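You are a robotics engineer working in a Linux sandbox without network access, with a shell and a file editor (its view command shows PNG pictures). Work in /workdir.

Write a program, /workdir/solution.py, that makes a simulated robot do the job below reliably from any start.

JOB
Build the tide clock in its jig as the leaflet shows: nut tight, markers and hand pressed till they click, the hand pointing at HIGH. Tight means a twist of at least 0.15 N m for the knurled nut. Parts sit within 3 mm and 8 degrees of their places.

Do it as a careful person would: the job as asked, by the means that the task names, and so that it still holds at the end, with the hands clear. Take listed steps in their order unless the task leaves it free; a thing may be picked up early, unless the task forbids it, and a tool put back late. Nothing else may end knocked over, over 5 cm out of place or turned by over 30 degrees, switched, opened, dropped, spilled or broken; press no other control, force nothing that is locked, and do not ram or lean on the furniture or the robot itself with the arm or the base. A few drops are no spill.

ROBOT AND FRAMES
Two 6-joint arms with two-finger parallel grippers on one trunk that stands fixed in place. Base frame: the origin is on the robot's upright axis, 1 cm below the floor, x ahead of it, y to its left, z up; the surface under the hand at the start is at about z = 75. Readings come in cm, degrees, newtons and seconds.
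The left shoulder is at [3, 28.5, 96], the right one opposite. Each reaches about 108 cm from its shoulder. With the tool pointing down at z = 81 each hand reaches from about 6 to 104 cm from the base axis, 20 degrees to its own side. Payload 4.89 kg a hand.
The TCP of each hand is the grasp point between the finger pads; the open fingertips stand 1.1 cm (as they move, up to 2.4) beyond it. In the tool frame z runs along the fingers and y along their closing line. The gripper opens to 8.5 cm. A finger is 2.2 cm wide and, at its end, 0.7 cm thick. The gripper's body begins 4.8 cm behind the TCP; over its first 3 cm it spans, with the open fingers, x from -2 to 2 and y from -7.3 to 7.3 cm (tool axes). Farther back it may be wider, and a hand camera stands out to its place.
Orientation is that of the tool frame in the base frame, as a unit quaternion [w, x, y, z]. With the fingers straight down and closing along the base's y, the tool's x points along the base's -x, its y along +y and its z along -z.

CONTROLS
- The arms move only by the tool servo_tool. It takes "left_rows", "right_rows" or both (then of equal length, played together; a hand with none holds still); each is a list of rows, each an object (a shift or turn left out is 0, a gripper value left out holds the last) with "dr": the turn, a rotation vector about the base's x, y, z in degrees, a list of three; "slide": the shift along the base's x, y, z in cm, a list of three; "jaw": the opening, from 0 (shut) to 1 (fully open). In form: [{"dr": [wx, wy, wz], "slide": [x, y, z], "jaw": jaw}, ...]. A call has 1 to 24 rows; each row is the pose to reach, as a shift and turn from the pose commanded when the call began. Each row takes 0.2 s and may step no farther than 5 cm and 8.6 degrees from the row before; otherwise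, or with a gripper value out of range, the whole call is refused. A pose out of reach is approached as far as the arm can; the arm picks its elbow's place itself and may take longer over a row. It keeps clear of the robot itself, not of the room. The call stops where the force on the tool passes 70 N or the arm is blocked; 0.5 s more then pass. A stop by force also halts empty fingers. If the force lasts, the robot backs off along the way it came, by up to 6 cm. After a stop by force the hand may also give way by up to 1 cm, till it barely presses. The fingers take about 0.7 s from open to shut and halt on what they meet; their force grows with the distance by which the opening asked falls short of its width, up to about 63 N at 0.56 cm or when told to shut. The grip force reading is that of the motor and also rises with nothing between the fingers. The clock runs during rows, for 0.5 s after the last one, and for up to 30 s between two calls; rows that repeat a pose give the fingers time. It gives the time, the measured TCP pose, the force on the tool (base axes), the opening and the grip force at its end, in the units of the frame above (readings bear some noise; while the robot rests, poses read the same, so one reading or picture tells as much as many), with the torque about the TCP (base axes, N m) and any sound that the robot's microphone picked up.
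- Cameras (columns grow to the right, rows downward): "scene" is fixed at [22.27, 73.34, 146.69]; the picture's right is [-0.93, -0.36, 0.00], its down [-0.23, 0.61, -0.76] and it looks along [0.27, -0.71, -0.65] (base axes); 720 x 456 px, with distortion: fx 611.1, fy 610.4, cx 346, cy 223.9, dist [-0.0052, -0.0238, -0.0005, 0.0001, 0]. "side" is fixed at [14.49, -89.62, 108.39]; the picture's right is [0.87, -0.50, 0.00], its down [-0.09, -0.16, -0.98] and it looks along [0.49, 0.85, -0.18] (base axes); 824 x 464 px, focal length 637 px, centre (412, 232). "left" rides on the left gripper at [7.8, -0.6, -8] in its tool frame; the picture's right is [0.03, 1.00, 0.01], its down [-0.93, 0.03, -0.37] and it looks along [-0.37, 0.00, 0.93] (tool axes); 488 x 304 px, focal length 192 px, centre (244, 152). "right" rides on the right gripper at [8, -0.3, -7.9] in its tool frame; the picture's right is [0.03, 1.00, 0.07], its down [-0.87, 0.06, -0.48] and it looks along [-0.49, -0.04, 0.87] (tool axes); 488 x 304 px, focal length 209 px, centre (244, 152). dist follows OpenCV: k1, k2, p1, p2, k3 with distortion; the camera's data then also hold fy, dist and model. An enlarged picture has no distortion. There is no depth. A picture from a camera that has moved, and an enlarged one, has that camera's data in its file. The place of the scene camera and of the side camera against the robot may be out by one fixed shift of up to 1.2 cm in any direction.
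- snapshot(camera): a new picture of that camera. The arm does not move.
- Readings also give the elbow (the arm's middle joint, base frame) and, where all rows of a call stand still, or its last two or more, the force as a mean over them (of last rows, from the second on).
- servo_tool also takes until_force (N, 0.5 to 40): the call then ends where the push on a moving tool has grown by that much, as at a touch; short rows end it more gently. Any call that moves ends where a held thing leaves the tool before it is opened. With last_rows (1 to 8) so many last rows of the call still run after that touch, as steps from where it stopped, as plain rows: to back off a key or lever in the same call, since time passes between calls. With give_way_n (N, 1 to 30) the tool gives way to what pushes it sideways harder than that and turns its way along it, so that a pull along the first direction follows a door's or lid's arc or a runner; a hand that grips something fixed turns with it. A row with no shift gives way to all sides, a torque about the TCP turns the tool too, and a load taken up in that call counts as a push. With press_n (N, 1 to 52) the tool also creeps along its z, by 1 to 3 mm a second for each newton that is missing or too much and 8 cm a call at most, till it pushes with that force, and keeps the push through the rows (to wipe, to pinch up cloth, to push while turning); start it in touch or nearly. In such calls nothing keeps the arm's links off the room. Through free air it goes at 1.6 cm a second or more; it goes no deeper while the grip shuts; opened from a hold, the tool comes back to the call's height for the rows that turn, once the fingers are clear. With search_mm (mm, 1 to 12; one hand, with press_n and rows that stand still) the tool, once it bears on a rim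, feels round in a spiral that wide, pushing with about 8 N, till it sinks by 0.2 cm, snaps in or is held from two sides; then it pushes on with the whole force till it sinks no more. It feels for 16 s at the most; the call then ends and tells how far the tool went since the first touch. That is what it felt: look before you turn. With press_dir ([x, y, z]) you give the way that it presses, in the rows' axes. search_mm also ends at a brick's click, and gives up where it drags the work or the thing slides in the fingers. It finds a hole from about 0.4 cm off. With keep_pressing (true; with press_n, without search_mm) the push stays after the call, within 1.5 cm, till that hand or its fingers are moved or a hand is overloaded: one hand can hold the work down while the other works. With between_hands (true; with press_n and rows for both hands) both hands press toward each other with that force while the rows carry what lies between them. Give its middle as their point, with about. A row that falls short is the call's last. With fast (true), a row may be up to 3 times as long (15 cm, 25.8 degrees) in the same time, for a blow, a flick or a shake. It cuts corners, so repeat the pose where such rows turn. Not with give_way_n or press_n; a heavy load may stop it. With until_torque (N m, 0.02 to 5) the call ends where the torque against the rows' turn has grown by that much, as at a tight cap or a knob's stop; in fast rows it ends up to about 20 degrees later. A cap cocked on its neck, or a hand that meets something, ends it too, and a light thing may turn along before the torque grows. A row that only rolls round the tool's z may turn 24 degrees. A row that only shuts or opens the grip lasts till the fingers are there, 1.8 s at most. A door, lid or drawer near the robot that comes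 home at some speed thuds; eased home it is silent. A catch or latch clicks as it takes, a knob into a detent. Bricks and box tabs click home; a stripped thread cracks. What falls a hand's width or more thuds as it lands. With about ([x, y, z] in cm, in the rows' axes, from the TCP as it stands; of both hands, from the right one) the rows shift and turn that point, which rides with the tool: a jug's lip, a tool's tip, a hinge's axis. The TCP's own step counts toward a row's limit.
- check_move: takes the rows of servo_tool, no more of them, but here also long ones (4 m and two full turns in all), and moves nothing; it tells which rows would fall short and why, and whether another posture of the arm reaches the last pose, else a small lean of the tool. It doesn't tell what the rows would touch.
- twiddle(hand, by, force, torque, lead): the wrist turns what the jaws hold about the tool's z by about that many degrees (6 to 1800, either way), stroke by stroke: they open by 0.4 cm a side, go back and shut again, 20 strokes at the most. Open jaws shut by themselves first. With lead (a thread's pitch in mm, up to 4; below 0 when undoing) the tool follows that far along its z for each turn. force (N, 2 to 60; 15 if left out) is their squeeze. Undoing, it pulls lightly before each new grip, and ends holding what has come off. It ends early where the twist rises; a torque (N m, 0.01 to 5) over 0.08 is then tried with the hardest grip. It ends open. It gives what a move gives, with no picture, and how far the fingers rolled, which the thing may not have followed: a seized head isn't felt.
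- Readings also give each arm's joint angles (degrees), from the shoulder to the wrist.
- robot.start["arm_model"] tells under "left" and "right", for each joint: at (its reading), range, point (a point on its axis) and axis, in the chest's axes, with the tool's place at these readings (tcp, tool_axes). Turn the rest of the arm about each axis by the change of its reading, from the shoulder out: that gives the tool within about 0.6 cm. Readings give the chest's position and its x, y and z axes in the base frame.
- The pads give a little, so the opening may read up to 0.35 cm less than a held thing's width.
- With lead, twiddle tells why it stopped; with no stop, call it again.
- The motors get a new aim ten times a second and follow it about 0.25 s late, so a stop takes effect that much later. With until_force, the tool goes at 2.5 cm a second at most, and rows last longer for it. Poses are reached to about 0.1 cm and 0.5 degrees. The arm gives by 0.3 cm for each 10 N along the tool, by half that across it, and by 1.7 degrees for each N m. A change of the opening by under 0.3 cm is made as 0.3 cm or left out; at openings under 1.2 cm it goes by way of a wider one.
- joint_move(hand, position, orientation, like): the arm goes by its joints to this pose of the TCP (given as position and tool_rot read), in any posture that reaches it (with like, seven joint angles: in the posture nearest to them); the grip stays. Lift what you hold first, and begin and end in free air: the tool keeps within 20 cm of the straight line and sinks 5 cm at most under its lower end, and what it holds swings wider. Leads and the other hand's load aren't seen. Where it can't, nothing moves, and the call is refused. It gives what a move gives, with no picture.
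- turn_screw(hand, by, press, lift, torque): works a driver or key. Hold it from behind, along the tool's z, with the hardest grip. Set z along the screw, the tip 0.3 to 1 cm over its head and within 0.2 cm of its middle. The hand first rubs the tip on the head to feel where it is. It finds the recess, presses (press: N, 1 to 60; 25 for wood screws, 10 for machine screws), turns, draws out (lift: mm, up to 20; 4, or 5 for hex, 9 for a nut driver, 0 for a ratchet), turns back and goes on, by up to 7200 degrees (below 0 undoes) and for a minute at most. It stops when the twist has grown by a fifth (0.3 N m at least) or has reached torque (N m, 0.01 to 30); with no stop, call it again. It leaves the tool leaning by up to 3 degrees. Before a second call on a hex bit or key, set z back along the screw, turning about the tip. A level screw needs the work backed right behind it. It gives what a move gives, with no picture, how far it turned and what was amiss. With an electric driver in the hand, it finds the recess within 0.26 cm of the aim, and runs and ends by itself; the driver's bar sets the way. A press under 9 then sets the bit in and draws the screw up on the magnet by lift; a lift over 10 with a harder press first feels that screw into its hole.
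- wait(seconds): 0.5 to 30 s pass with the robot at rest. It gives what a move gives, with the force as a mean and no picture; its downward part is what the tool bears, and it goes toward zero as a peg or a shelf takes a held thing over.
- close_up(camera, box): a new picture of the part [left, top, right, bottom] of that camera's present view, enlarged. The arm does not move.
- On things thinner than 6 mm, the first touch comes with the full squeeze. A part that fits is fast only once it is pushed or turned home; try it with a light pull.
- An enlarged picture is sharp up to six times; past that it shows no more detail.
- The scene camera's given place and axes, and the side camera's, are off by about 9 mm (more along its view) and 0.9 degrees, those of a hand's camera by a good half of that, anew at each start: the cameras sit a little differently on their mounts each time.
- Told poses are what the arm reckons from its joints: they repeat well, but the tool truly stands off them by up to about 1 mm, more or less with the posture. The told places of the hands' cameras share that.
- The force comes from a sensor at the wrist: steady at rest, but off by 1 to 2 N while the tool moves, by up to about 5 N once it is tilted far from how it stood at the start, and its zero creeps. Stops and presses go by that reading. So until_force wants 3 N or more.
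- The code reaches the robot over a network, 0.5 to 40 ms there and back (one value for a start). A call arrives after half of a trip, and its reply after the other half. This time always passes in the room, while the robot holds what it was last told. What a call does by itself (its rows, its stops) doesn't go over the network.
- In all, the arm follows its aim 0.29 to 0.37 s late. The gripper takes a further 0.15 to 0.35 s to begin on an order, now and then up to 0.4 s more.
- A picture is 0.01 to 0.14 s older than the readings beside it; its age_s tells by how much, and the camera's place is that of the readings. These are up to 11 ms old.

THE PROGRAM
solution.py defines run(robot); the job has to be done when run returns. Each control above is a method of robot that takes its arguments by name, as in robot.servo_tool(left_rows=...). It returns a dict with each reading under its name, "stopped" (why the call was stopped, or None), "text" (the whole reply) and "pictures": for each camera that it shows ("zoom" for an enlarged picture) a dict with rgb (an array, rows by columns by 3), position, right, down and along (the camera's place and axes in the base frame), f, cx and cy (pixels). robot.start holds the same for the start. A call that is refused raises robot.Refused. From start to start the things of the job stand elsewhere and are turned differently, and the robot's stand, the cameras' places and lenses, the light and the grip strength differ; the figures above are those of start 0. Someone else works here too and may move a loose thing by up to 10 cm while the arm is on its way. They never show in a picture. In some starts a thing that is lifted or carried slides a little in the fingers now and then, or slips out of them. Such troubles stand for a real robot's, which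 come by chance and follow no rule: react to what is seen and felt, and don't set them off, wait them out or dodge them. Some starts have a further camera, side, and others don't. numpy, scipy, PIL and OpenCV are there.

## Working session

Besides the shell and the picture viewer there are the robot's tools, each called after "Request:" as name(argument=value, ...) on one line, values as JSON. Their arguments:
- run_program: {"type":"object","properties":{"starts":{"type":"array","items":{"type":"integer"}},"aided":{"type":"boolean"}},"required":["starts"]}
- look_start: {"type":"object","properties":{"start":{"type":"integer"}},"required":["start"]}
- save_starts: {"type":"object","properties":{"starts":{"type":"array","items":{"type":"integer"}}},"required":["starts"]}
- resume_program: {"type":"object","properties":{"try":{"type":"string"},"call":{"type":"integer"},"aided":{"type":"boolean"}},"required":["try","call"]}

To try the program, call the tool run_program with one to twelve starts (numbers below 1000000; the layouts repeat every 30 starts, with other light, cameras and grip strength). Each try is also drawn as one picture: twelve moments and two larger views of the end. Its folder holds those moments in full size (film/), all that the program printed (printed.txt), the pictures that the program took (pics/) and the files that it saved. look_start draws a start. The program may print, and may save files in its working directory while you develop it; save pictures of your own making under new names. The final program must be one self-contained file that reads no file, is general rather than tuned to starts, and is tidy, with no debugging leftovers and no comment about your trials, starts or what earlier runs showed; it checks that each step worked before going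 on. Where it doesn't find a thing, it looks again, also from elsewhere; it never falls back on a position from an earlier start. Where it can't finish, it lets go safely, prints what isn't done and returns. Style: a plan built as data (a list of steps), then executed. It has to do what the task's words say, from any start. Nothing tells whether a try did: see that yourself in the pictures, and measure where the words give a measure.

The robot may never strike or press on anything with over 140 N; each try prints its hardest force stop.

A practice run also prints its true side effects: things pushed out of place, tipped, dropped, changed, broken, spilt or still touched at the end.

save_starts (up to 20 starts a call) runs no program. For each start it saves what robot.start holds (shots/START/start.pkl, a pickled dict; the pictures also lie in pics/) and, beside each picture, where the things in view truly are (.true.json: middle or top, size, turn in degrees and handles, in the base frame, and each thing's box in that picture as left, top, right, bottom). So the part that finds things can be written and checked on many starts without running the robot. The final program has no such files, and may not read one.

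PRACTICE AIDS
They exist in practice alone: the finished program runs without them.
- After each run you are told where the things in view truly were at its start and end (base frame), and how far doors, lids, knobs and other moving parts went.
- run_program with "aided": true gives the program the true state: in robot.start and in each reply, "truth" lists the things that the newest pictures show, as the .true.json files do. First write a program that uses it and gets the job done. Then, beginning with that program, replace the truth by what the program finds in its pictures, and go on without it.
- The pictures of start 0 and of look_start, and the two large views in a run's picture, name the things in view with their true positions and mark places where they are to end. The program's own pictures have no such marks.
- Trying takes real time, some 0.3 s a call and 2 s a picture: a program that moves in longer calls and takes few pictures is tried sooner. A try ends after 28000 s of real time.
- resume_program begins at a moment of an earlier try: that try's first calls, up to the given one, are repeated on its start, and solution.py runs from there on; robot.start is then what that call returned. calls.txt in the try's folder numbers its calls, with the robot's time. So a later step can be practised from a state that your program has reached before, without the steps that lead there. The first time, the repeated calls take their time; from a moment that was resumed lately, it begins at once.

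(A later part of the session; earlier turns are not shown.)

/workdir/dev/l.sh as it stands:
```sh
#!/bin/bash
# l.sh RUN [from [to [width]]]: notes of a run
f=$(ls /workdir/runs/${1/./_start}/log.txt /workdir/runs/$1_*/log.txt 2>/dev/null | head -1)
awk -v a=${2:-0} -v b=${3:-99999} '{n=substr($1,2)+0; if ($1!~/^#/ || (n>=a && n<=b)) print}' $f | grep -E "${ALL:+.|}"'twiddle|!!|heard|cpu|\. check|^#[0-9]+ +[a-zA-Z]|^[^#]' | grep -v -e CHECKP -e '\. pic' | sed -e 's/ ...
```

Request:
run_program(starts=[71,72,73,74,75,76,77,78,79,80,81,82])

```text
start 71: the program ran to its end; ended at 1031 s after 639 calls; force stops 0; side effects: none; picture: runs/036_start71/film.png
truly, at the start (base frame, cm): clock movement middle [37.2, 15.6, 77.5], turned 14.0 degrees; tide dial middle [47.4, 36.1, 80.0], turned -172.0 degrees; dial washer middle [45.6, -2.8, 76.5], turned 170.0 degrees; sea glass marker middle [55.6, -1.3, 76.8], turned -167.0 degrees; sea glass marker middle [60.8, -5.2, 76.8], turned 47.0 degrees; sea glass marker middle [67.4, -10.5, 75.9], turned 54.0 degrees; sea glass marker middle [52.5, -15.1, 76.8], turned 73.0 degrees; sea glass marker middle [61.3, -9.6, 76.8], turned -34.0 degrees; sea glass marker middle [56.1, -5.7, 76.8], turned 66.0 degrees; sea glass marker middle [52.0, -10.7, 76.8], turned -47.0 degrees; sea glass marker middle [56.6, -10.2, 76.8], turned -161.0 degrees; sea glass marker middle [67.8, 5.0, 75.9], turned -93.0 degrees; sea glass marker middle [51.5, -6.2, 76.8], turned -84.0 degrees; sea glass marker middle [44.9, 3.0, 75.8], turned -122.0 degrees; sea glass marker middle [74.5, -13.6, 75.9], turned 7.0 degrees; knurled nut middle [46.2, -8.5, 75.9], turned 105.0 degrees
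truly, at the end (base frame, cm): clock movement middle [55.3, 17.3, 78.7], turned -84.0 degrees; tide dial middle [54.0, 17.2, 78.4], turned -84.0 degrees; dial washer middle [54.0, 17.2, 79.2], turned 174.0 degrees; sea glass marker middle [61.0, 17.9, 79.2], turned -176.0 degrees; sea glass marker middle [58.1, 11.5, 79.2], turned 38.0 degrees; sea glass marker middle [48.4, 13.1, 79.2], turned -39.0 degrees; sea glass marker middle [53.3, 24.1, 79.2], turned 110.0 degrees; sea glass marker middle [51.2, 10.8, 79.2], turned -27.0 degrees; sea glass marker middle [60.4, 14.3, 79.2], turned 87.0 degrees; sea glass marker middle [47.1, 16.4, 79.2], turned -41.0 degrees; sea glass marker middle [47.6, 20.0, 79.2], turned 160.0 degrees; sea glass marker middle [56.9, 23.5, 79.2], turned -74.0 degrees; sea glass marker middle [54.8, 10.2, 79.2], turned -94.0 degrees; sea glass marker middle [59.7, 21.3, 79.2], turned -114.0 degrees; sea glass marker middle [49.9, 22.8, 79.2], turned -127.0 degrees; knurled nut middle [54.1, 17.2, 79.7], turned 159.0 degrees
DONE

start 72: the program ran to its end; ended at 1143 s after 707 calls; force stops 0; side effects: none; picture: runs/036_start72/film.png
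truly, at the start (base frame, cm): clock movement middle [31.6, 5.8, 76.5], turned -93.0 degrees; tide dial middle [44.3, 36.5, 79.1], turned -8.0 degrees; dial washer middle [47.2, -12.7, 75.6], turned -180.0 degrees; sea glass marker middle [55.2, -21.9, 75.9], turned -155.0 degrees; sea glass marker middle [47.6, -7.4, 75.0], turned 148.0 degrees; sea glass marker middle [70.8, -28.9, 75.0], turned 42.0 degrees; sea glass marker middle [56.5, -13.8, 75.9], turned -131.0 degrees; sea glass marker middle [54.5, -26.0, 75.9], turned 93.0 degrees; sea glass marker middle [65.2, -10.0, 75.0], turned 104.0 degrees; sea glass marker middle [50.3, -25.3, 75.9], turned -166.0 degrees; sea glass marker middle [75.1, -19.6, 75.0], turned 152.0 degrees; sea glass marker middle [51.6, -17.2, 75.9], turned -6.0 degrees; sea glass marker middle [65.4, -17.7, 75.0], turned -150.0 degrees; sea glass marker middle [50.9, -21.2, 75.9], turned -10.0 degrees; sea glass marker middle [55.9, -17.9, 75.9], turned -180.0 degrees; knurled nut middle [40.2, -18.9, 74.7], turned -81.0 degrees
truly, at the end (base frame, cm): clock movement middle [51.3, 5.3, 77.6], turned -85.0 degrees; tide dial middle [50.2, 5.2, 77.4], turned -84.0 degrees; dial washer middle [50.2, 5.2, 78.1], turned -161.0 degrees; sea glass marker middle [56.7, 5.9, 78.1], turned -164.0 degrees; sea glass marker middle [47.6, -0.7, 78.1], turned 171.0 degrees; sea glass marker middle [45.0, 1.4, 78.1], turned -83.0 degrees; sea glass marker middle [50.9, -1.2, 78.1], turned -154.0 degrees; sea glass marker middle [56.1, 2.6, 78.1], turned 160.0 degrees; sea glass marker middle [54.0, 0.0, 78.1], turned 142.0 degrees; sea glass marker middle [43.8, 4.5, 78.1], turned -159.0 degrees; sea glass marker middle [55.5, 9.0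, 78.1], turned 81.0 degrees; sea glass marker middle [46.5, 10.4, 78.1], turned 15.0 degrees; sea glass marker middle [49.6, 11.6, 78.1], turned -99.0 degrees; sea glass marker middle [44.4, 7.8, 78.1], turned 11.0 degrees; sea glass marker middle [52.9, 11.1, 78.1], turned 172.0 degrees; knurled nut middle [50.2, 5.2, 78.6], turned 41.0 degrees
DONE

start 73: the program ran to its end; ended at 1159 s after 744 calls; force stops 0; side effects: none; picture: runs/036_start73/film.png
truly, at the start (base frame, cm): clock movement middle [31.7, -4.4, 76.3], turned -84.0 degrees; tide dial middle [36.1, 32.7, 78.9], turned -74.0 degrees; dial washer middle [42.1, -10.2, 75.4], turned -165.0 degrees; sea glass marker middle [55.5, -19.8, 75.6], turned -178.0 degrees; sea glass marker middle [43.9, -5.9, 74.7], turned -170.0 degrees; sea glass marker middle [55.0, -24.1, 75.6], turned -65.0 degrees; sea glass marker middle [56.6, -33.4, 74.7], turned -8.0 degrees; sea glass marker middle [51.0, -19.3, 75.6], turned -39.0 degrees; sea glass marker middle [66.2, -11.5, 74.7], turned -83.0 degrees; sea glass marker middle [47.0, -14.6, 75.6], turned -12.0 degrees; sea glass marker middle [51.5, -15.0, 75.6], turned -4.0 degrees; sea glass marker middle [51.9, -10.8, 75.6], turned 19.0 degrees; sea glass marker middle [63.4, -17.2, 74.7], turned -145.0 degrees; sea glass marker middle [46.5, -18.8, 75.6], turned -62.0 degrees; sea glass marker middle [53.2, -29.2, 74.7], turned 77.0 degrees; knurled nut middle [34.6, -13.0, 74.4], turned 104.0 degrees
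truly, at the end (base frame, cm): clock movement middle [48.9, 8.2, 77.5], turned -86.0 degrees; tide dial middle [47.8, 8.1, 77.2], turned -85.0 degrees; dial washer middle [47.7, 8.1, 77.9], turned -146.0 degrees; sea glass marker middle [54.5, 8.7, 78.0], turned -151.0 degrees; sea glass marker middle [42.3, 4.2, 78.0], turned 94.0 degrees; sea glass marker middle [51.7, 2.6, 78.0], turned 16.0 degrees; sea glass marker middle [47.2, 14.8, 78.0], turned 55.0 degrees; sea glass marker middle [53.9, 5.3, 78.0], turned -79.0 degrees; sea glass marker middle [45.0, 2.0, 78.0], turned 96.0 degrees; sea glass marker middle [41.1, 7.5, 78.0], turned -7.0 degrees; sea glass marker middle [43.9, 13.6, 78.0], turned 76.0 degrees; sea glass marker middle [50.6, 14.2, 78.0], turned 54.0 degrees; sea glass marker middle [48.4, 1.4, 78.0], turned -100.0 degrees; sea glass marker middle [41.7, 10.9, 78.0], turned -86.0 degrees; sea glass marker middle [53.3, 12.0, 78.0], turned 128.0 degrees; knurled nut middle [47.7, 8.1, 78.5], turned -29.0 degrees
screw the nut tight: the nut is no longer where it was
DONE

start 74: the program ran to its end; ended at 1100 s after 683 calls; force stops 0; side effects: none; picture: runs/036_start74/film.png
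truly, at the start (base frame, cm): clock movement middle [41.5, 14.8, 76.3], turned 163.0 degrees; tide dial middle [55.8, 28.3, 78.8], turned 68.0 degrees; dial washer middle [45.5, -9.0, 75.3], turned 7.0 degrees; sea glass marker middle [56.5, -15.6, 75.6], turned -171.0 degrees; sea glass marker middle [60.3, -10.7, 75.6], turned -2.0 degrees; sea glass marker middle [71.3, -15.0, 74.7], turned -8.0 degrees; sea glass marker middle [38.8, -12.4, 74.7], turned 96.0 degrees; sea glass marker middle [75.8, -20.7, 74.7], turned -11.0 degrees; sea glass marker middle [55.2, -7.1, 75.6], turned 175.0 degrees; sea glass marker middle [55.8, -11.4, 75.6], turned -171.0 degrees; sea glass marker middle [51.3, -12.0, 75.6], turned -130.0 degrees; sea glass marker middle [69.5, -6.6, 74.7], turned -121.0 degrees; sea glass marker middle [52.0, -16.3, 75.6], turned 45.0 degrees; sea glass marker middle [55.7, -2.2, 74.7], turned 9.0 degrees; sea glass marker middle [63.6, -26.9, 74.7], turned -130.0 degrees; knurled nut middle [46.8, -10.7, 74.7], turned 26.0 degrees
truly, at the end (base frame, cm): clock movement middle [57.5, 9.5, 77.5], turned -94.0 degrees; tide dial middle [56.3, 9.6, 77.2], turned -94.0 degrees; dial washer middle [56.3, 9.6, 77.9], turned 73.0 degrees; sea glass marker middle [63.0, 9.2, 78.0], turned 169.0 degrees; sea glass marker middle [59.2, 3.5, 78.0], turned 54.0 degrees; sea glass marker middle [52.5, 4.0, 78.0], turned -49.0 degrees; sea glass marker middle [56.7, 16.4, 78.0], turned 56.0 degrees; sea glass marker middle [50.1, 6.6, 78.0], turned -49.0 degrees; sea glass marker middle [61.9, 5.8, 78.0], turned 126.0 degrees; sea glass marker middle [49.5, 10.1, 78.0], turned -175.0 degrees; sea glass marker middle [50.6, 13.4, 78.0], turned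 -163.0 degrees; sea glass marker middle [60.1, 15.3, 78.0], turned -19.0 degrees; sea glass marker middle [55.8, 2.8, 78.0], turned 12.0 degrees; sea glass marker middle [62.4, 12.6, 78.0], turned -19.0 degrees; sea glass marker middle [53.3, 15.7, 78.0], turned 11.0 degrees; knurled nut middle [56.3, 9.6, 78.4], turned 65.0 degrees
press the green marker in at 4 o'clock: the green marker is no longer where it was
DONE

start 75: the program ran to its end; ended at 1256 s after 768 calls; force stops 0; side effects: none; picture: runs/036_start75/film.png
truly, at the start (base frame, cm): clock movement middle [28.5, 8.2, 76.2], turned 88.0 degrees; tide dial middle [46.7, 12.6, 78.5], turned -83.0 degrees; dial washer middle [39.6, -23.3, 75.3], turned 19.0 degrees; sea glass marker middle [46.1, -31.3, 75.6], turned -174.0 degrees; sea glass marker middle [46.7, -17.1, 74.5], turned -114.0 degrees; sea glass marker middle [62.5, -38.2, 74.6], turned 38.0 degrees; sea glass marker middle [29.6, -29.1, 74.6], turned -25.0 degrees; sea glass marker middle [55.2, -25.7, 75.6], turned 5.0 degrees; sea glass marker middle [60.5, -19.2, 74.6], turned -151.0 degrees; sea glass marker middle [50.4, -26.2, 75.6], turned 174.0 degrees; sea glass marker middle [61.9, -32.9, 74.6], turned 76.0 degrees; sea glass marker middle [53.1, -17.6, 74.9], turned -88.0 degrees; sea glass marker middle [50.9, -30.8, 75.6], turned -121.0 degrees; sea glass marker middle [45.7, -26.7, 75.6], turned 152.0 degrees; sea glass marker middle [46.0, -45.0, 74.6], turned -112.0 degrees; knurled nut middle [25.3, -21.6, 74.2], turned -122.0 degrees
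truly, at the end (base frame, cm): clock movement middle [48.2, -4.2, 77.5], turned -92.0 degrees; tide dial middle [46.9, -4.1, 77.2], turned -92.0 degrees; dial washer middle [46.9, -4.1, 78.0], turned 27.0 degrees; sea glass marker middle [54.2, -4.3, 78.1], turned -115.0 degrees; sea glass marker middle [50.3, -10.5, 78.1], turned -153.0 degrees; sea glass marker middle [43.1, -10.3, 78.1], turned 98.0 degrees; sea glass marker middle [47.2, 3.1, 78.1], turned 172.0 degrees; sea glass marker middle [53.1, -7.9, 78.1], turned 49.0 degrees; sea glass marker middle [40.6, -7.5, 78.1], turned 128.0 degrees; sea glass marker middle [39.7, -3.9, 78.1], turned -158.0 degrees; sea glass marker middle [43.5, 2.3, 78.1], turned -173.0 degrees; sea glass marker middle [53.3, -0.7, 78.1], turned -61.0 degrees; sea glass marker middle [46.7, -11.3, 78.1], turned -77.0 degrees; sea glass marker middle [40.8, -0.3, 78.1], turned -146.0 degrees; sea glass marker middle [50.7, 2.0, 78.1], turned -75.0 degrees; knurled nut middle [46.9, -4.1, 78.6], turned -114.0 degrees
DONE

start 76: the program ran to its end; ended at 970 s after 627 calls; force stops 0; side effects: none; picture: runs/036_start76/film.png
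truly, at the start (base frame, cm): clock movement middle [43.6, 8.3, 76.6], turned 168.0 degrees; tide dial middle [60.5, 28.6, 79.3], turned -62.0 degrees; dial washer middle [57.6, -5.9, 75.7], turned -178.0 degrees; sea glass marker middle [62.7, -6.5, 76.0], turned -129.0 degrees; sea glass marker middle [61.2, -14.8, 76.0], turned 170.0 degrees; sea glass marker middle [64.8, -19.7, 76.0], turned -161.0 degrees; sea glass marker middle [74.9, -28.9, 75.1], turned -44.0 degrees; sea glass marker middle [65.5, -15.5, 76.0], turned 16.0 degrees; sea glass marker middle [67.0, -7.2, 76.0], turned -119.0 degrees; sea glass marker middle [69.8, -16.3, 76.0], turned 95.0 degrees; sea glass marker middle [66.2, -11.4, 76.0], turned -59.0 degrees; sea glass marker middle [64.5, -1.5, 75.1], turned 56.0 degrees; sea glass marker middle [70.6, -12.2, 76.0], turned -12.0 degrees; sea glass marker middle [61.9, -10.6, 76.0], turned 72.0 degrees; sea glass marker middle [82.6, -23.4, 75.1], turned 8.0 degrees; knurled nut middle [42.5, -4.6, 74.7], turned -27.0 degrees
truly, at the end (base frame, cm): clock movement middle [63.1, 11.0, 77.8], turned -84.0 degrees; tide dial middle [62.0, 10.8, 77.6], turned -84.0 degrees; dial washer middle [62.0, 10.8, 78.2], turned -159.0 degrees; sea glass marker middle [68.5, 11.6, 78.3], turned -123.0 degrees; sea glass marker middle [68.0, 8.2, 78.3], turned -154.0 degrees; sea glass marker middle [65.9, 5.5, 78.3], turned -155.0 degrees; sea glass marker middle [61.2, 17.4, 78.3], turned -150.0 degrees; sea glass marker middle [59.3, 4.8, 78.3], turned -7.0 degrees; sea glass marker middle [56.6, 6.9, 78.3], turned 173.0 degrees; sea glass marker middle [55.4, 10.1, 78.3], turned 115.0 degrees; sea glass marker middle [58.1, 16.2, 78.3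], turned -38.0 degrees; sea glass marker middle [64.6, 16.9, 78.3], turned -51.0 degrees; sea glass marker middle [62.7, 4.3, 78.3], turned -21.0 degrees; sea glass marker middle [55.9, 13.5, 78.3], turned 123.0 degrees; sea glass marker middle [67.3, 14.8, 78.3], turned -83.0 degrees; knurled nut middle [62.0, 10.8, 78.8], turned -163.0 degrees
DONE

start 77: the program ran to its end; ended at 1186 s after 737 calls; force stops 0; side effects: none; picture: runs/036_start77/film.png
truly, at the start (base frame, cm): clock movement middle [35.7, 32.0, 75.8], turned -65.0 degrees; tide dial middle [52.9, 29.0, 78.3], turned 134.0 degrees; dial washer middle [48.1, -4.4, 74.9], turned -169.0 degrees; sea glass marker middle [57.6, -8.1, 75.2], turned -123.0 degrees; sea glass marker middle [40.9, 5.4, 74.3], turned 177.0 degrees; sea glass marker middle [58.8, -31.3, 74.3], turned 98.0 degrees; sea glass marker middle [41.5, -24.6, 74.3], turned -66.0 degrees; sea glass marker middle [57.5, -4.0, 75.2], turned 104.0 degrees; sea glass marker middle [67.2, -1.6, 74.3], turned 85.0 degrees; sea glass marker middle [47.8, -10.0, 74.7], turned 28.0 degrees; sea glass marker middle [69.2, -17.7, 74.3], turned -174.0 degrees; sea glass marker middle [57.6, -12.2, 75.2], turned 148.0 degrees; sea glass marker middle [70.4, -12.8, 74.3], turned 15.0 degrees; sea glass marker middle [53.3, -12.3, 75.2], turned 98.0 degrees; sea glass marker middle [65.8, -27.6, 74.3], turned 147.0 degrees; knurled nut middle [36.2, -5.3, 74.0], turned -133.0 degrees
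truly, at the end (base frame, cm): clock movement middle [56.1, 11.9, 77.0], turned -87.0 degrees; tide dial middle [55.0, 11.8, 76.7], turned -87.0 degrees; dial washer middle [54.9, 11.8, 77.4], turned -146.0 degrees; sea glass marker middle [61.5, 12.2, 77.5], turned -150.0 degrees; sea glass marker middle [52.0, 6.0, 77.5], turned -130.0 degrees; sea glass marker middle [49.5, 8.3, 77.5], turned -88.0 degrees; sea glass marker middle [54.6, 18.3, 77.5], turned -149.0 degrees; sea glass marker middle [60.8, 8.9, 77.5], turned 137.0 degrees; sea glass marker middle [58.5, 6.4, 77.5], turned -147.0 degrees; sea glass marker middle [48.5, 11.5, 77.5], turned -57.0 degrees; sea glass marker middle [60.4, 15.4, 77.5], turned -27.0 degrees; sea glass marker middle [51.4, 17.2, 77.5], turned 167.0 degrees; sea glass marker middle [55.3, 5.3, 77.5], turned -41.0 degrees; sea glass marker middle [49.2, 14.7, 77.5], turned 144.0 degrees; sea glass marker middle [57.9, 17.6, 77.5], turned -102.0 degrees; knurled nut middle [54.9, 11.8, 77.9], turned 53.0 degrees
set the movement into the jig: the movement is no longer where it was
press the aqua marker in at 1 o'clock: the aqua marker is no longer where it was
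press the green marker in at 7 o'clock: the green marker is no longer where it was
press the green marker in at 8 o'clock: the green marker is no longer where it was
DONE

start 78: the program ran to its end; ended at 1608 s after 1126 calls; force stops 3, the hardest at 72 N; side effects: none; picture: runs/036_start78/film.png
truly, at the start (base frame, cm): clock movement middle [44.5, 27.7, 76.1], turned 176.0 degrees; tide dial middle [61.8, 37.4, 78.5], turned 172.0 degrees; dial washer middle [57.3, -1.9, 75.2], turned -22.0 degrees; sea glass marker middle [66.7, -6.9, 75.4], turned 150.0 degrees; sea glass marker middle [61.7, -10.7, 75.4], turned 32.0 degrees; sea glass marker middle [66.5, -22.2, 74.5], turned 31.0 degrees; sea glass marker middle [57.2, -23.9, 74.5], turned 132.0 degrees; sea glass marker middle [79.4, -11.5, 74.5], turned 2.0 degrees; sea glass marker middle [62.2, -6.4, 75.4], turned -179.0 degrees; sea glass marker middle [67.2, -2.6, 75.4], turned 29.0 degrees; sea glass marker middle [66.2, -11.2, 75.4], turned 23.0 degrees; sea glass marker middle [68.5, 2.3, 74.5], turned 43.0 degrees; sea glass marker middle [71.2, -7.4, 75.4], turned -11.0 degrees; sea glass marker middle [46.2, 13.2, 74.5], turned 105.0 degrees; sea glass marker middle [73.3, -23.1, 74.5], turned 32.0 degrees; knurled nut middle [49.4, 3.9, 74.1], turned 87.0 degrees
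truly, at the end (base frame, cm): clock movement middle [62.9, 13.8, 77.7], turned -89.0 degrees; tide dial middle [61.7, 13.8, 77.5], turned -88.0 degrees; dial washer middle [61.7, 13.8, 78.1], turned -7.0 degrees; sea glass marker middle [68.5, 14.0, 78.2], turned 137.0 degrees; sea glass marker middle [55.9, 10.2, 78.0], turned 20.0 degrees; sea glass marker middle [58.5, 7.8, 77.9], turned 152.0 degrees; sea glass marker middle [61.5, 20.6, 78.6], turned 139.0 degrees; sea glass marker middle [65.3, 8.0, 77.9], turned -149.0 degrees; sea glass marker middle [67.8, 10.6, 78.0], turned -132.0 degrees; sea glass marker middle [54.9, 13.5, 78.2], turned 47.0 degrees; sea glass marker middle [55.7, 17.0, 78.4], turned -35.0 degrees; sea glass marker middle [67.5, 17.4, 78.4], turned 151.0 degrees; sea glass marker middle [62.0, 7.0, 77.8], turned 7.0 degrees; sea glass marker middle [64.9, 19.8, 78.6], turned -72.0 degrees; sea glass marker middle [58.1, 19.6, 78.6], turned -132.0 degrees; knurled nut middle [61.7, 13.8, 78.7], turned 124.0 degrees
press the hand on, pointing at HIGH: the hand is not seen on the spindle
press the hand on, pointing at HIGH: the hand is not seen on the spindle
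press the hand on, pointing at HIGH: the hand did not click
press the hand on, pointing at HIGH: the hand did not click
press the hand on, pointing at HIGH: the hand did not click
press the hand on, pointing at HIGH: the hand did not click
press the hand on, pointing at HIGH: the hand is not seen on the spindle
etback("could not " + step.title)
<run_path>.Setback: could not press the hand on, pointing at HIGH

start 79: the program ran to its end; ended at 1104 s after 695 calls; force stops 0; side effects: none; picture: runs/036_start79/film.png
truly, at the start (base frame, cm): clock movement middle [33.9, 22.7, 76.8], turned 72.0 degrees; tide dial middle [52.0, 22.8, 79.4], turned -176.0 degrees; dial washer middle [28.0, -17.9, 75.9], turned 1.0 degrees; sea glass marker middle [42.7, -17.1, 76.2], turned -5.0 degrees; sea glass marker middle [33.7, -26.2, 76.2], turned 172.0 degrees; sea glass marker middle [46.0, -38.2, 75.2], turned -80.0 degrees; sea glass marker middle [59.7, -36.8, 75.2], turned -4.0 degrees; sea glass marker middle [49.9, -15.4, 75.2], turned -94.0 degrees; sea glass marker middle [33.4, -17.3, 76.2], turned 146.0 degrees; sea glass marker middle [38.1, -17.2, 76.2], turned 12.0 degrees; sea glass marker middle [38.2, -21.6, 76.2], turned -28.0 degrees; sea glass marker middle [38.3, -26.0, 76.2], turned -175.0 degrees; sea glass marker middle [57.1, -11.8, 75.2], turned 59.0 degrees; sea glass marker middle [33.6, -21.7, 76.2], turned 35.0 degrees; sea glass marker middle [49.7, -27.9, 75.2], turned 6.0 degrees; knurled nut middle [29.4, -27.6, 75.2], turned -38.0 degrees
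truly, at the end (base frame, cm): clock movement middle [47.0, 1.0, 78.0], turned -90.0 degrees; tide dial middle [45.7, 1.0, 77.8], turned -90.0 degrees; dial washer middle [45.7, 0.9, 78.5], turned 14.0 degrees; sea glass marker middle [52.7, 1.1, 78.6], turned 11.0 degrees; sea glass marker middle [51.8, -2.4, 78.6], turned 173.0 degrees; sea glass marker middle [42.3, -5.0, 78.6], turned 136.0 degrees; sea glass marker middle [45.8, -5.9, 78.6], turned 15.0 degrees; sea glass marker middle [39.8, -2.5, 78.6], turned -4.0 degrees; sea glass marker middle [49.2, -4.9, 78.6], turned 132.0 degrees; sea glass marker middle [38.8, 1.0, 78.6], turned -3.0 degrees; sea glass marker middle [49.2, 7.0, 78.6], turned -28.0 degrees; sea glass marker middle [39.7, 4.5, 78.6], turned -160.0 degrees; sea glass marker middle [45.7, 7.9, 78.6], turned 45.0 degrees; sea glass marker middle [42.3, 7.0, 78.6], turned 50.0 degrees; sea glass marker middle [51.7, 4.5, 78.6], turned -90.0 degrees; knurled nut middle [45.8, 1.0, 79.0], turned 163.0 degrees
press the white marker in at 3 o'clock: the white marker was not gripped
DONE

start 80: the program ran to its end; ended at 1178 s after 752 calls; force stops 0; side effects: none; picture: runs/036_start80/film.png
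truly, at the start (base frame, cm): clock movement middle [40.8, 26.2, 75.9], turned 60.0 degrees; tide dial middle [59.8, 24.0, 78.1], turned -95.0 degrees; dial washer middle [47.9, -17.1, 74.9], turned -35.0 degrees; sea glass marker middle [58.5, -19.4, 75.2], turned -116.0 degrees; sea glass marker middle [52.5, -22.7, 75.2], turned -163.0 degrees; sea glass marker middle [50.0, -39.8, 74.2], turned 162.0 degrees; sea glass marker middle [60.1, -42.0, 74.2], turned -109.0 degrees; sea glass marker middle [57.3, -23.9, 75.2], turned -161.0 degrees; sea glass marker middle [56.4, -14.2, 74.6], turned -96.0 degrees; sea glass marker middle [56.2, -28.5, 75.2], turned -134.0 degrees; sea glass marker middle [61.0, -29.7, 75.2], turned -124.0 degrees; sea glass marker middle [63.7, -16.6, 74.2], turned 115.0 degrees; sea glass marker middle [51.4, -27.3, 75.2], turned 76.0 degrees; sea glass marker middle [53.3, -14.2, 74.2], turned 178.0 degrees; sea glass marker middle [71.0, -28.2, 74.2], turned -63.0 degrees; knurled nut middle [37.9, -23.3, 73.8], turned 110.0 degrees
truly, at the end (base frame, cm): clock movement middle [57.5, -1.0, 77.2], turned -96.0 degrees; tide dial middle [56.3, -0.9, 77.0], turned -95.0 degrees; dial washer middle [56.3, -0.9, 77.7], turned -23.0 degrees; sea glass marker middle [63.7, -1.5, 77.8], turned -121.0 degrees; sea glass marker middle [62.4, -5.1, 77.8], turned -124.0 degrees; sea glass marker middle [52.0, -6.9, 77.8], turned -157.0 degrees; sea glass marker middle [57.0, 6.6, 77.8], turned -153.0 degrees; sea glass marker middle [59.4, -7.6, 77.8], turned -135.0 degrees; sea glass marker middle [49.5, -4.0, 77.8], turned -65.0 degrees; sea glass marker middle [48.9, -0.2, 77.8], turned -139.0 degrees; sea glass marker middle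 [50.2, 3.4, 77.8], turned -84.0 degrees; sea glass marker middle [53.2, 5.9, 77.8], turned -65.0 degrees; sea glass marker middle [55.6, -8.3, 77.8], turned 70.0 degrees; sea glass marker middle [63.0, 2.3, 77.8], turned -95.0 degrees; sea glass marker middle [60.6, 5.2, 77.8], turned -80.0 degrees; knurled nut middle [56.3, -0.8, 78.3], turned -17.0 degrees
press the green marker in at 4 o'clock: the fingers met something beside the green marker
press the green marker in at 4 o'clock: the fingers met something beside the green marker
DONE

start 81: the program ran to its end; ended at 1090 s after 692 calls; force stops 0; side effects: none; picture: runs/036_start81/film.png
truly, at the start (base frame, cm): clock movement middle [37.1, -6.9, 76.1], turned 25.0 degrees; tide dial middle [47.4, 26.5, 78.8], turned 52.0 degrees; dial washer middle [45.4, -18.1, 75.2], turned 25.0 degrees; sea glass marker middle [59.9, -19.5, 75.4], turned -176.0 degrees; sea glass marker middle [51.2, -21.0, 75.4], turned -112.0 degrees; sea glass marker middle [63.9, -34.3, 74.5], turned 118.0 degrees; sea glass marker middle [50.9, -34.6, 74.5], turned 131.0 degrees; sea glass marker middle [54.8, -16.0, 75.4], turned -80.0 degrees; sea glass marker middle [62.3, -10.1, 74.5], turned -92.0 degrees; sea glass marker middle [55.6, -20.2, 75.4], turned 38.0 degrees; sea glass marker middle [50.5, -16.8, 75.4], turned -143.0 degrees; sea glass marker middle [56.3, -24.4, 75.4], turned -116.0 degrees; sea glass marker middle [60.7, -23.6, 75.4], turned 124.0 degrees; sea glass marker middle [46.1, -26.5, 74.9], turned 68.0 degrees; sea glass marker middle [55.8, -35.0, 74.5], turned 125.0 degrees; knurled nut middle [37.2, -21.5, 74.2], turned -137.0 degrees
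truly, at the end (base frame, cm): clock movement middle [53.4, 1.5, 77.2], turned -88.0 degrees; tide dial middle [52.2, 1.5, 77.0], turned -88.0 degrees; dial washer middle [52.3, 1.4, 77.7], turned 41.0 degrees; sea glass marker middle [58.9, 1.7, 77.8], turned -114.0 degrees; sea glass marker middle [58.1, -1.7, 77.8], turned -109.0 degrees; sea glass marker middle [49.1, -4.4, 77.8], turned -163.0 degrees; sea glass marker middle [52.0, 8.1, 77.8], turned 92.0 degrees; sea glass marker middle [55.7, -4.2, 77.8], turned -62.0 degrees; sea glass marker middle [46.6, -2.0, 77.8], turned -133.0 degrees; sea glass marker middle [45.6, 1.3, 77.8], turned 11.0 degrees; sea glass marker middle [46.4, 4.6, 77.8], turned -97.0 degrees; sea glass marker middle [48.7, 7.1, 77.8], turned -84.0 degrees; sea glass marker middle [52.4, -5.2, 77.8], turned 156.0 degrees; sea glass marker middle [57.9, 5.0, 77.8], turned -2.0 degrees; sea glass marker middle [55.4, 7.3, 77.8], turned -13.0 degrees; knurled nut middle [52.3, 1.5, 78.2], turned -153.0 degrees
press the hand on, pointing at HIGH: the hand is no longer where it was
DONE

start 82: the program ran to its end; ended at 1110 s after 724 calls; force stops 0; side effects: none; picture: runs/036_start82/film.png
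truly, at the start (base frame, cm): clock movement middle [40.7, 14.0, 77.3], turned 151.0 degrees; tide dial middle [57.8, 19.1, 79.7], turned -9.0 degrees; dial washer middle [41.3, -29.3, 76.3], turned -20.0 degrees; sea glass marker middle [47.0, -28.0, 76.6], turned 140.0 degrees; sea glass marker middle [48.4, -37.4, 76.6], turned -152.0 degrees; sea glass marker middle [65.2, -47.9, 75.6], turned -34.0 degrees; sea glass marker middle [35.6, -47.3, 75.6], turned -80.0 degrees; sea glass marker middle [64.7, -34.9, 75.6], turned -42.0 degrees; sea glass marker middle [54.9, -22.3, 76.0], turned -112.0 degrees; sea glass marker middle [43.5, -34.3, 76.0], turned -65.0 degrees; sea glass marker middle [57.5, -31.2, 76.6], turned 151.0 degrees; sea glass marker middle [61.6, -23.0, 75.6], turned -68.0 degrees; sea glass marker middle [52.6, -31.9, 76.6], turned -97.0 degrees; sea glass marker middle [53.3, -36.6, 76.6], turned -157.0 degrees; sea glass marker middle [47.1, -52.0, 75.6], turned 163.0 degrees; knurled nut middle [42.0, -38.9, 75.6], turned -45.0 degrees
truly, at the end (base frame, cm): clock movement middle [53.4, -8.9, 78.6], turned -94.0 degrees; tide dial middle [52.2, -8.8, 78.4], turned -94.0 degrees; dial washer middle [52.1, -8.7, 79.1], turned 3.0 degrees; sea glass marker middle [59.6, -9.3, 79.2], turned 166.0 degrees; sea glass marker middle [58.3, -13.0, 79.2], turned 175.0 degrees; sea glass marker middle [48.0, -14.9, 79.2], turned -153.0 degrees; sea glass marker middle [52.7, -1.3, 79.2], turned 41.0 degrees; sea glass marker middle [45.5, -12.0, 79.2], turned 101.0 degrees; sea glass marker middle [55.4, -15.5, 79.2], turned -11.0 degrees; sea glass marker middle [44.7, -8.2, 79.2], turned 56.0 degrees; sea glass marker middle [48.9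, -2.0, 79.2], turned 177.0 degrees; sea glass marker middle [58.9, -5.5, 79.2], turned 56.0 degrees; sea glass marker middle [51.6, -16.2, 79.2], turned -56.0 degrees; sea glass marker middle [46.0, -4.6, 79.2], turned -100.0 degrees; sea glass marker middle [56.4, -2.6, 79.2], turned -64.0 degrees; knurled nut middle [52.1, -8.8, 79.7], turned -108.0 degrees
DONE
```

```bash
cd /workdir && dev/l.sh 036.78 0 260 190 | grep -v -e "stands marker" -e squeeze | head -90
```

```text
#10 dial <[61.48 37.28 79.7 ] yaw-97.7 tilt0.0> 0.975 1
#13 jig? <[61.56 13.49 75.33] yaw3.5 tilt0.0> 0.953
#29 calibrated left 5 [ 0.82 -0.29 0.95 -0.19 -0.68 0.23] <[61.78 37.48 79.07] yaw-98.1 tilt0.1> 0.025 0.985 [-0.04 -0.17]
#35 jig <[61.68 13.76 74.87] yaw3.0 tilt0.0> 0.954
#41 leaflet <[14.8 -0.07 -1.21] axis178 tilt59.7> 1.000
#47 leaflet reads 1.000 ['blue', 'green', 'green', 'white', 'green', 'green', 'brown', 'aqua', 'aqua', 'white', 'aqua', 'aqua'] [{'brown', 'white', 'blue'}, {'white', 'green'}, {'white', 'aq
#47 STEP set the movement into the jig
#56 movement <[44.6 28.9 73.58] yaw-94.3 tilt0.0> 0.883
#59 take movement <[44.6 28.9 73.58] yaw-94.3 tilt0.0> left <[44.6 28.9 76.3] yaw175.7 tilt180.0> 20.312 6.591 True
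#60 stands movement [ 0.03 -0.02 0. ] 0.882
#62 gripped 5.520 5.534
#65 bring movement <[61.68 13.77 77.61] yaw-87.0 tilt179.8>
#66 regauge movement [ 0.02 -0.03 0.02] 0.983 0.875
#71 felt [0. 0. 0.] [0. 0. 0.] -0.108 -0.250 [-0.4 0. 2.6]
#80 movement sits <[ 0.07 -0.03 -0.11] yaw-0.3 tilt1.5> 0.898
#80 STEP lay the dial over the movement
#86 dial measured left <[61.78 37.45 79.03] yaw-98.1 tilt0.3> 0.995
#86 dial off <[ 1.35 23.7 1.41] yaw-101.1 tilt0.0>
#89 dial plan 3.404 0 1 <[63.39 48.78 82.67] yaw81.9 tilt168.0> <[60.2 26.29 82.8 ] yaw81.9 tilt176.0>
#95 dial in view [ 0.01 -0.02 -0.01] [-0.02 -0.01 0.11] 0.964
#103 dial in view [-0.04 -0.04 0.11] [ 0.36 -0.12 -0.24] 0.912
#115 felt [0. 0. 0.] [-0.08 0.11 0. ] -0.111 -0.300 [-0.2 0.7 11.5]
#125 dial measured left <[61.63 13.83 77.62] yaw3.2 tilt0.2> 0.975
#125 dial off <[-0.05 0.12 0. ] yaw0.2 tilt0.0>
#125 STEP look over the small parts
#147 calibrated right 5 [ 0.21 -0.36 -0.31 0.07 0.12 -0.28] <[61.65 13.88 77.64] yaw3.3 tilt0.0> 0.020 0.905 [-0.02 -0.17]
#156 rack <[66.51 -8.99 75.29] yaw-6.3 tilt0.0> 0.987 -0.021
#165 scrap (<[ 2.11 -51.73 -1.13] yaw34.7 tilt0.0>, array([11.94, 13.93, 2.4 ]))
#165 stands washer [-0.05 -0.01 0. ] 0.867
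#165 STEP put the washer on
#168 take washer <[57.36 -1.8 75.1 ] yaw0.0 tilt0.0> right <[57.36 -1.8 77.3 ] yaw-165.0 tilt180.0> 8.963 3.097 True
#169 stands washer [-0.06 -0.09 0. ] 0.778
#171 gripped 2.050 1.997
#174 bring washer <[61.66 13.88 79.81] yaw-146.5 tilt179.8>
#175 regauge washer [ 0.06 -0. 0.05] 1.019 0.868
#175 seat [-0.04 -0.03 -0.01] 0.807
#183 felt [0. 0. 0.] [0. 0. 0.] 0.327 0.279 [-0.4 -0.4 -0.2]
#189 stands washer [ 0.05 -0.1 0. ] 0.878
#189 STEP screw the nut tight
#195 made out nut <[49.45 3.95 73.81] yaw0.0 tilt0.0> 0.936 [ 0.32 -0.93]
#198 take nut <[49.45 3.95 73.81] yaw0.0 tilt0.0> right <[49.45 3.95 76.37] yaw-165.0 tilt180.0> 3.389 3.274 True
#199 stands nut [-0.01 -0.01 0. ] 0.966
#201 gripped 2.160 2.174
#204 bring nut <[61.65 13.88 81.02] yaw-146.8 tilt180.0>
#205 regauge nut [0.01 0. 0.01] 0.989 0.752
#205 seat [-0.03 -0.02 -0.01] 0.784
#212 felt [0. 0. 0.] [-0.02 -0.03 0. ] 0.068 -0.250 [-0.7 -1. 5.3]
#214 . t337.1 twiddle R[61.6 13.79 80.84] F[0.2 0.5 0.4] T[-0.06 0.02 0.02] w3.23 g0.0 {'fingers rolled': 1050.0, 'strokes': 7}
#217 . t406.1 twiddle R[61.59 13.8 80.7 ] F[ 0.1 0.2 -0.1] T[-0.01 -0.02 0. ] w3.23 g0.1 {'fingers rolled': 1050.0, 'strokes': 7}
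#220 . t424.5 twiddle R[61.63 13.81 80.51] F[0.6 0.7 0. ] T[-0.08 0.07 0. ] w3.23 g0.0 {'stopped': 'the twist at the wrist rose to the torque asked for', 'fingers rolled': 19.0, 'strokes': 2
#224 nut top 0.112
#231 dial measured right <[61.7 13.8 77.64] yaw3.8 tilt0.3> 0.968
#231 STEP press the blue marker in at 12 o'clock
#234 take blue marker <[66.75 -6.83 75.29] yaw0.0 tilt0.0> right <[66.75 -6.83 77.91] yaw-135.0 tilt180.0> 9.871 2.780 True
#235 stands blue marker [-0. -0.03 0. ] 0.784
#237 gripped 1.610 1.680
#240 bring blue marker <[68.5 14.24 80.25] yaw-146.5 tilt180.0>
#241 regauge blue marker [0.05 0.01 0.05] 0.967 0.822
#241 seat [-0.02 -0.04 -0. ] 0.874
#247 felt [0. 0. 0.] [0. 0. 0.] 0.056 -0.175 [0.1 0.2 3.2]
#253 proud 0.077
#256 . t469.9 R[68.52 14.22 81.33] F[-1.6 -1.2 14.4] T[-0.18 -0.02 0.03] w0.0 g32.7 {'heard': 'snap'}
#257 pressed -0.065
#258 STEP press the white marker in at 3 o'clock
 File "solution.py", line 2424, in run
 persist(b,step)
 ~~~~~~~^^^^^^^^
 File "solution.py", line 2336, in persist
 raise Setback("could not " + step.title)
<run_path>.Setback: could not press the hand on, pointing at HIGH
```

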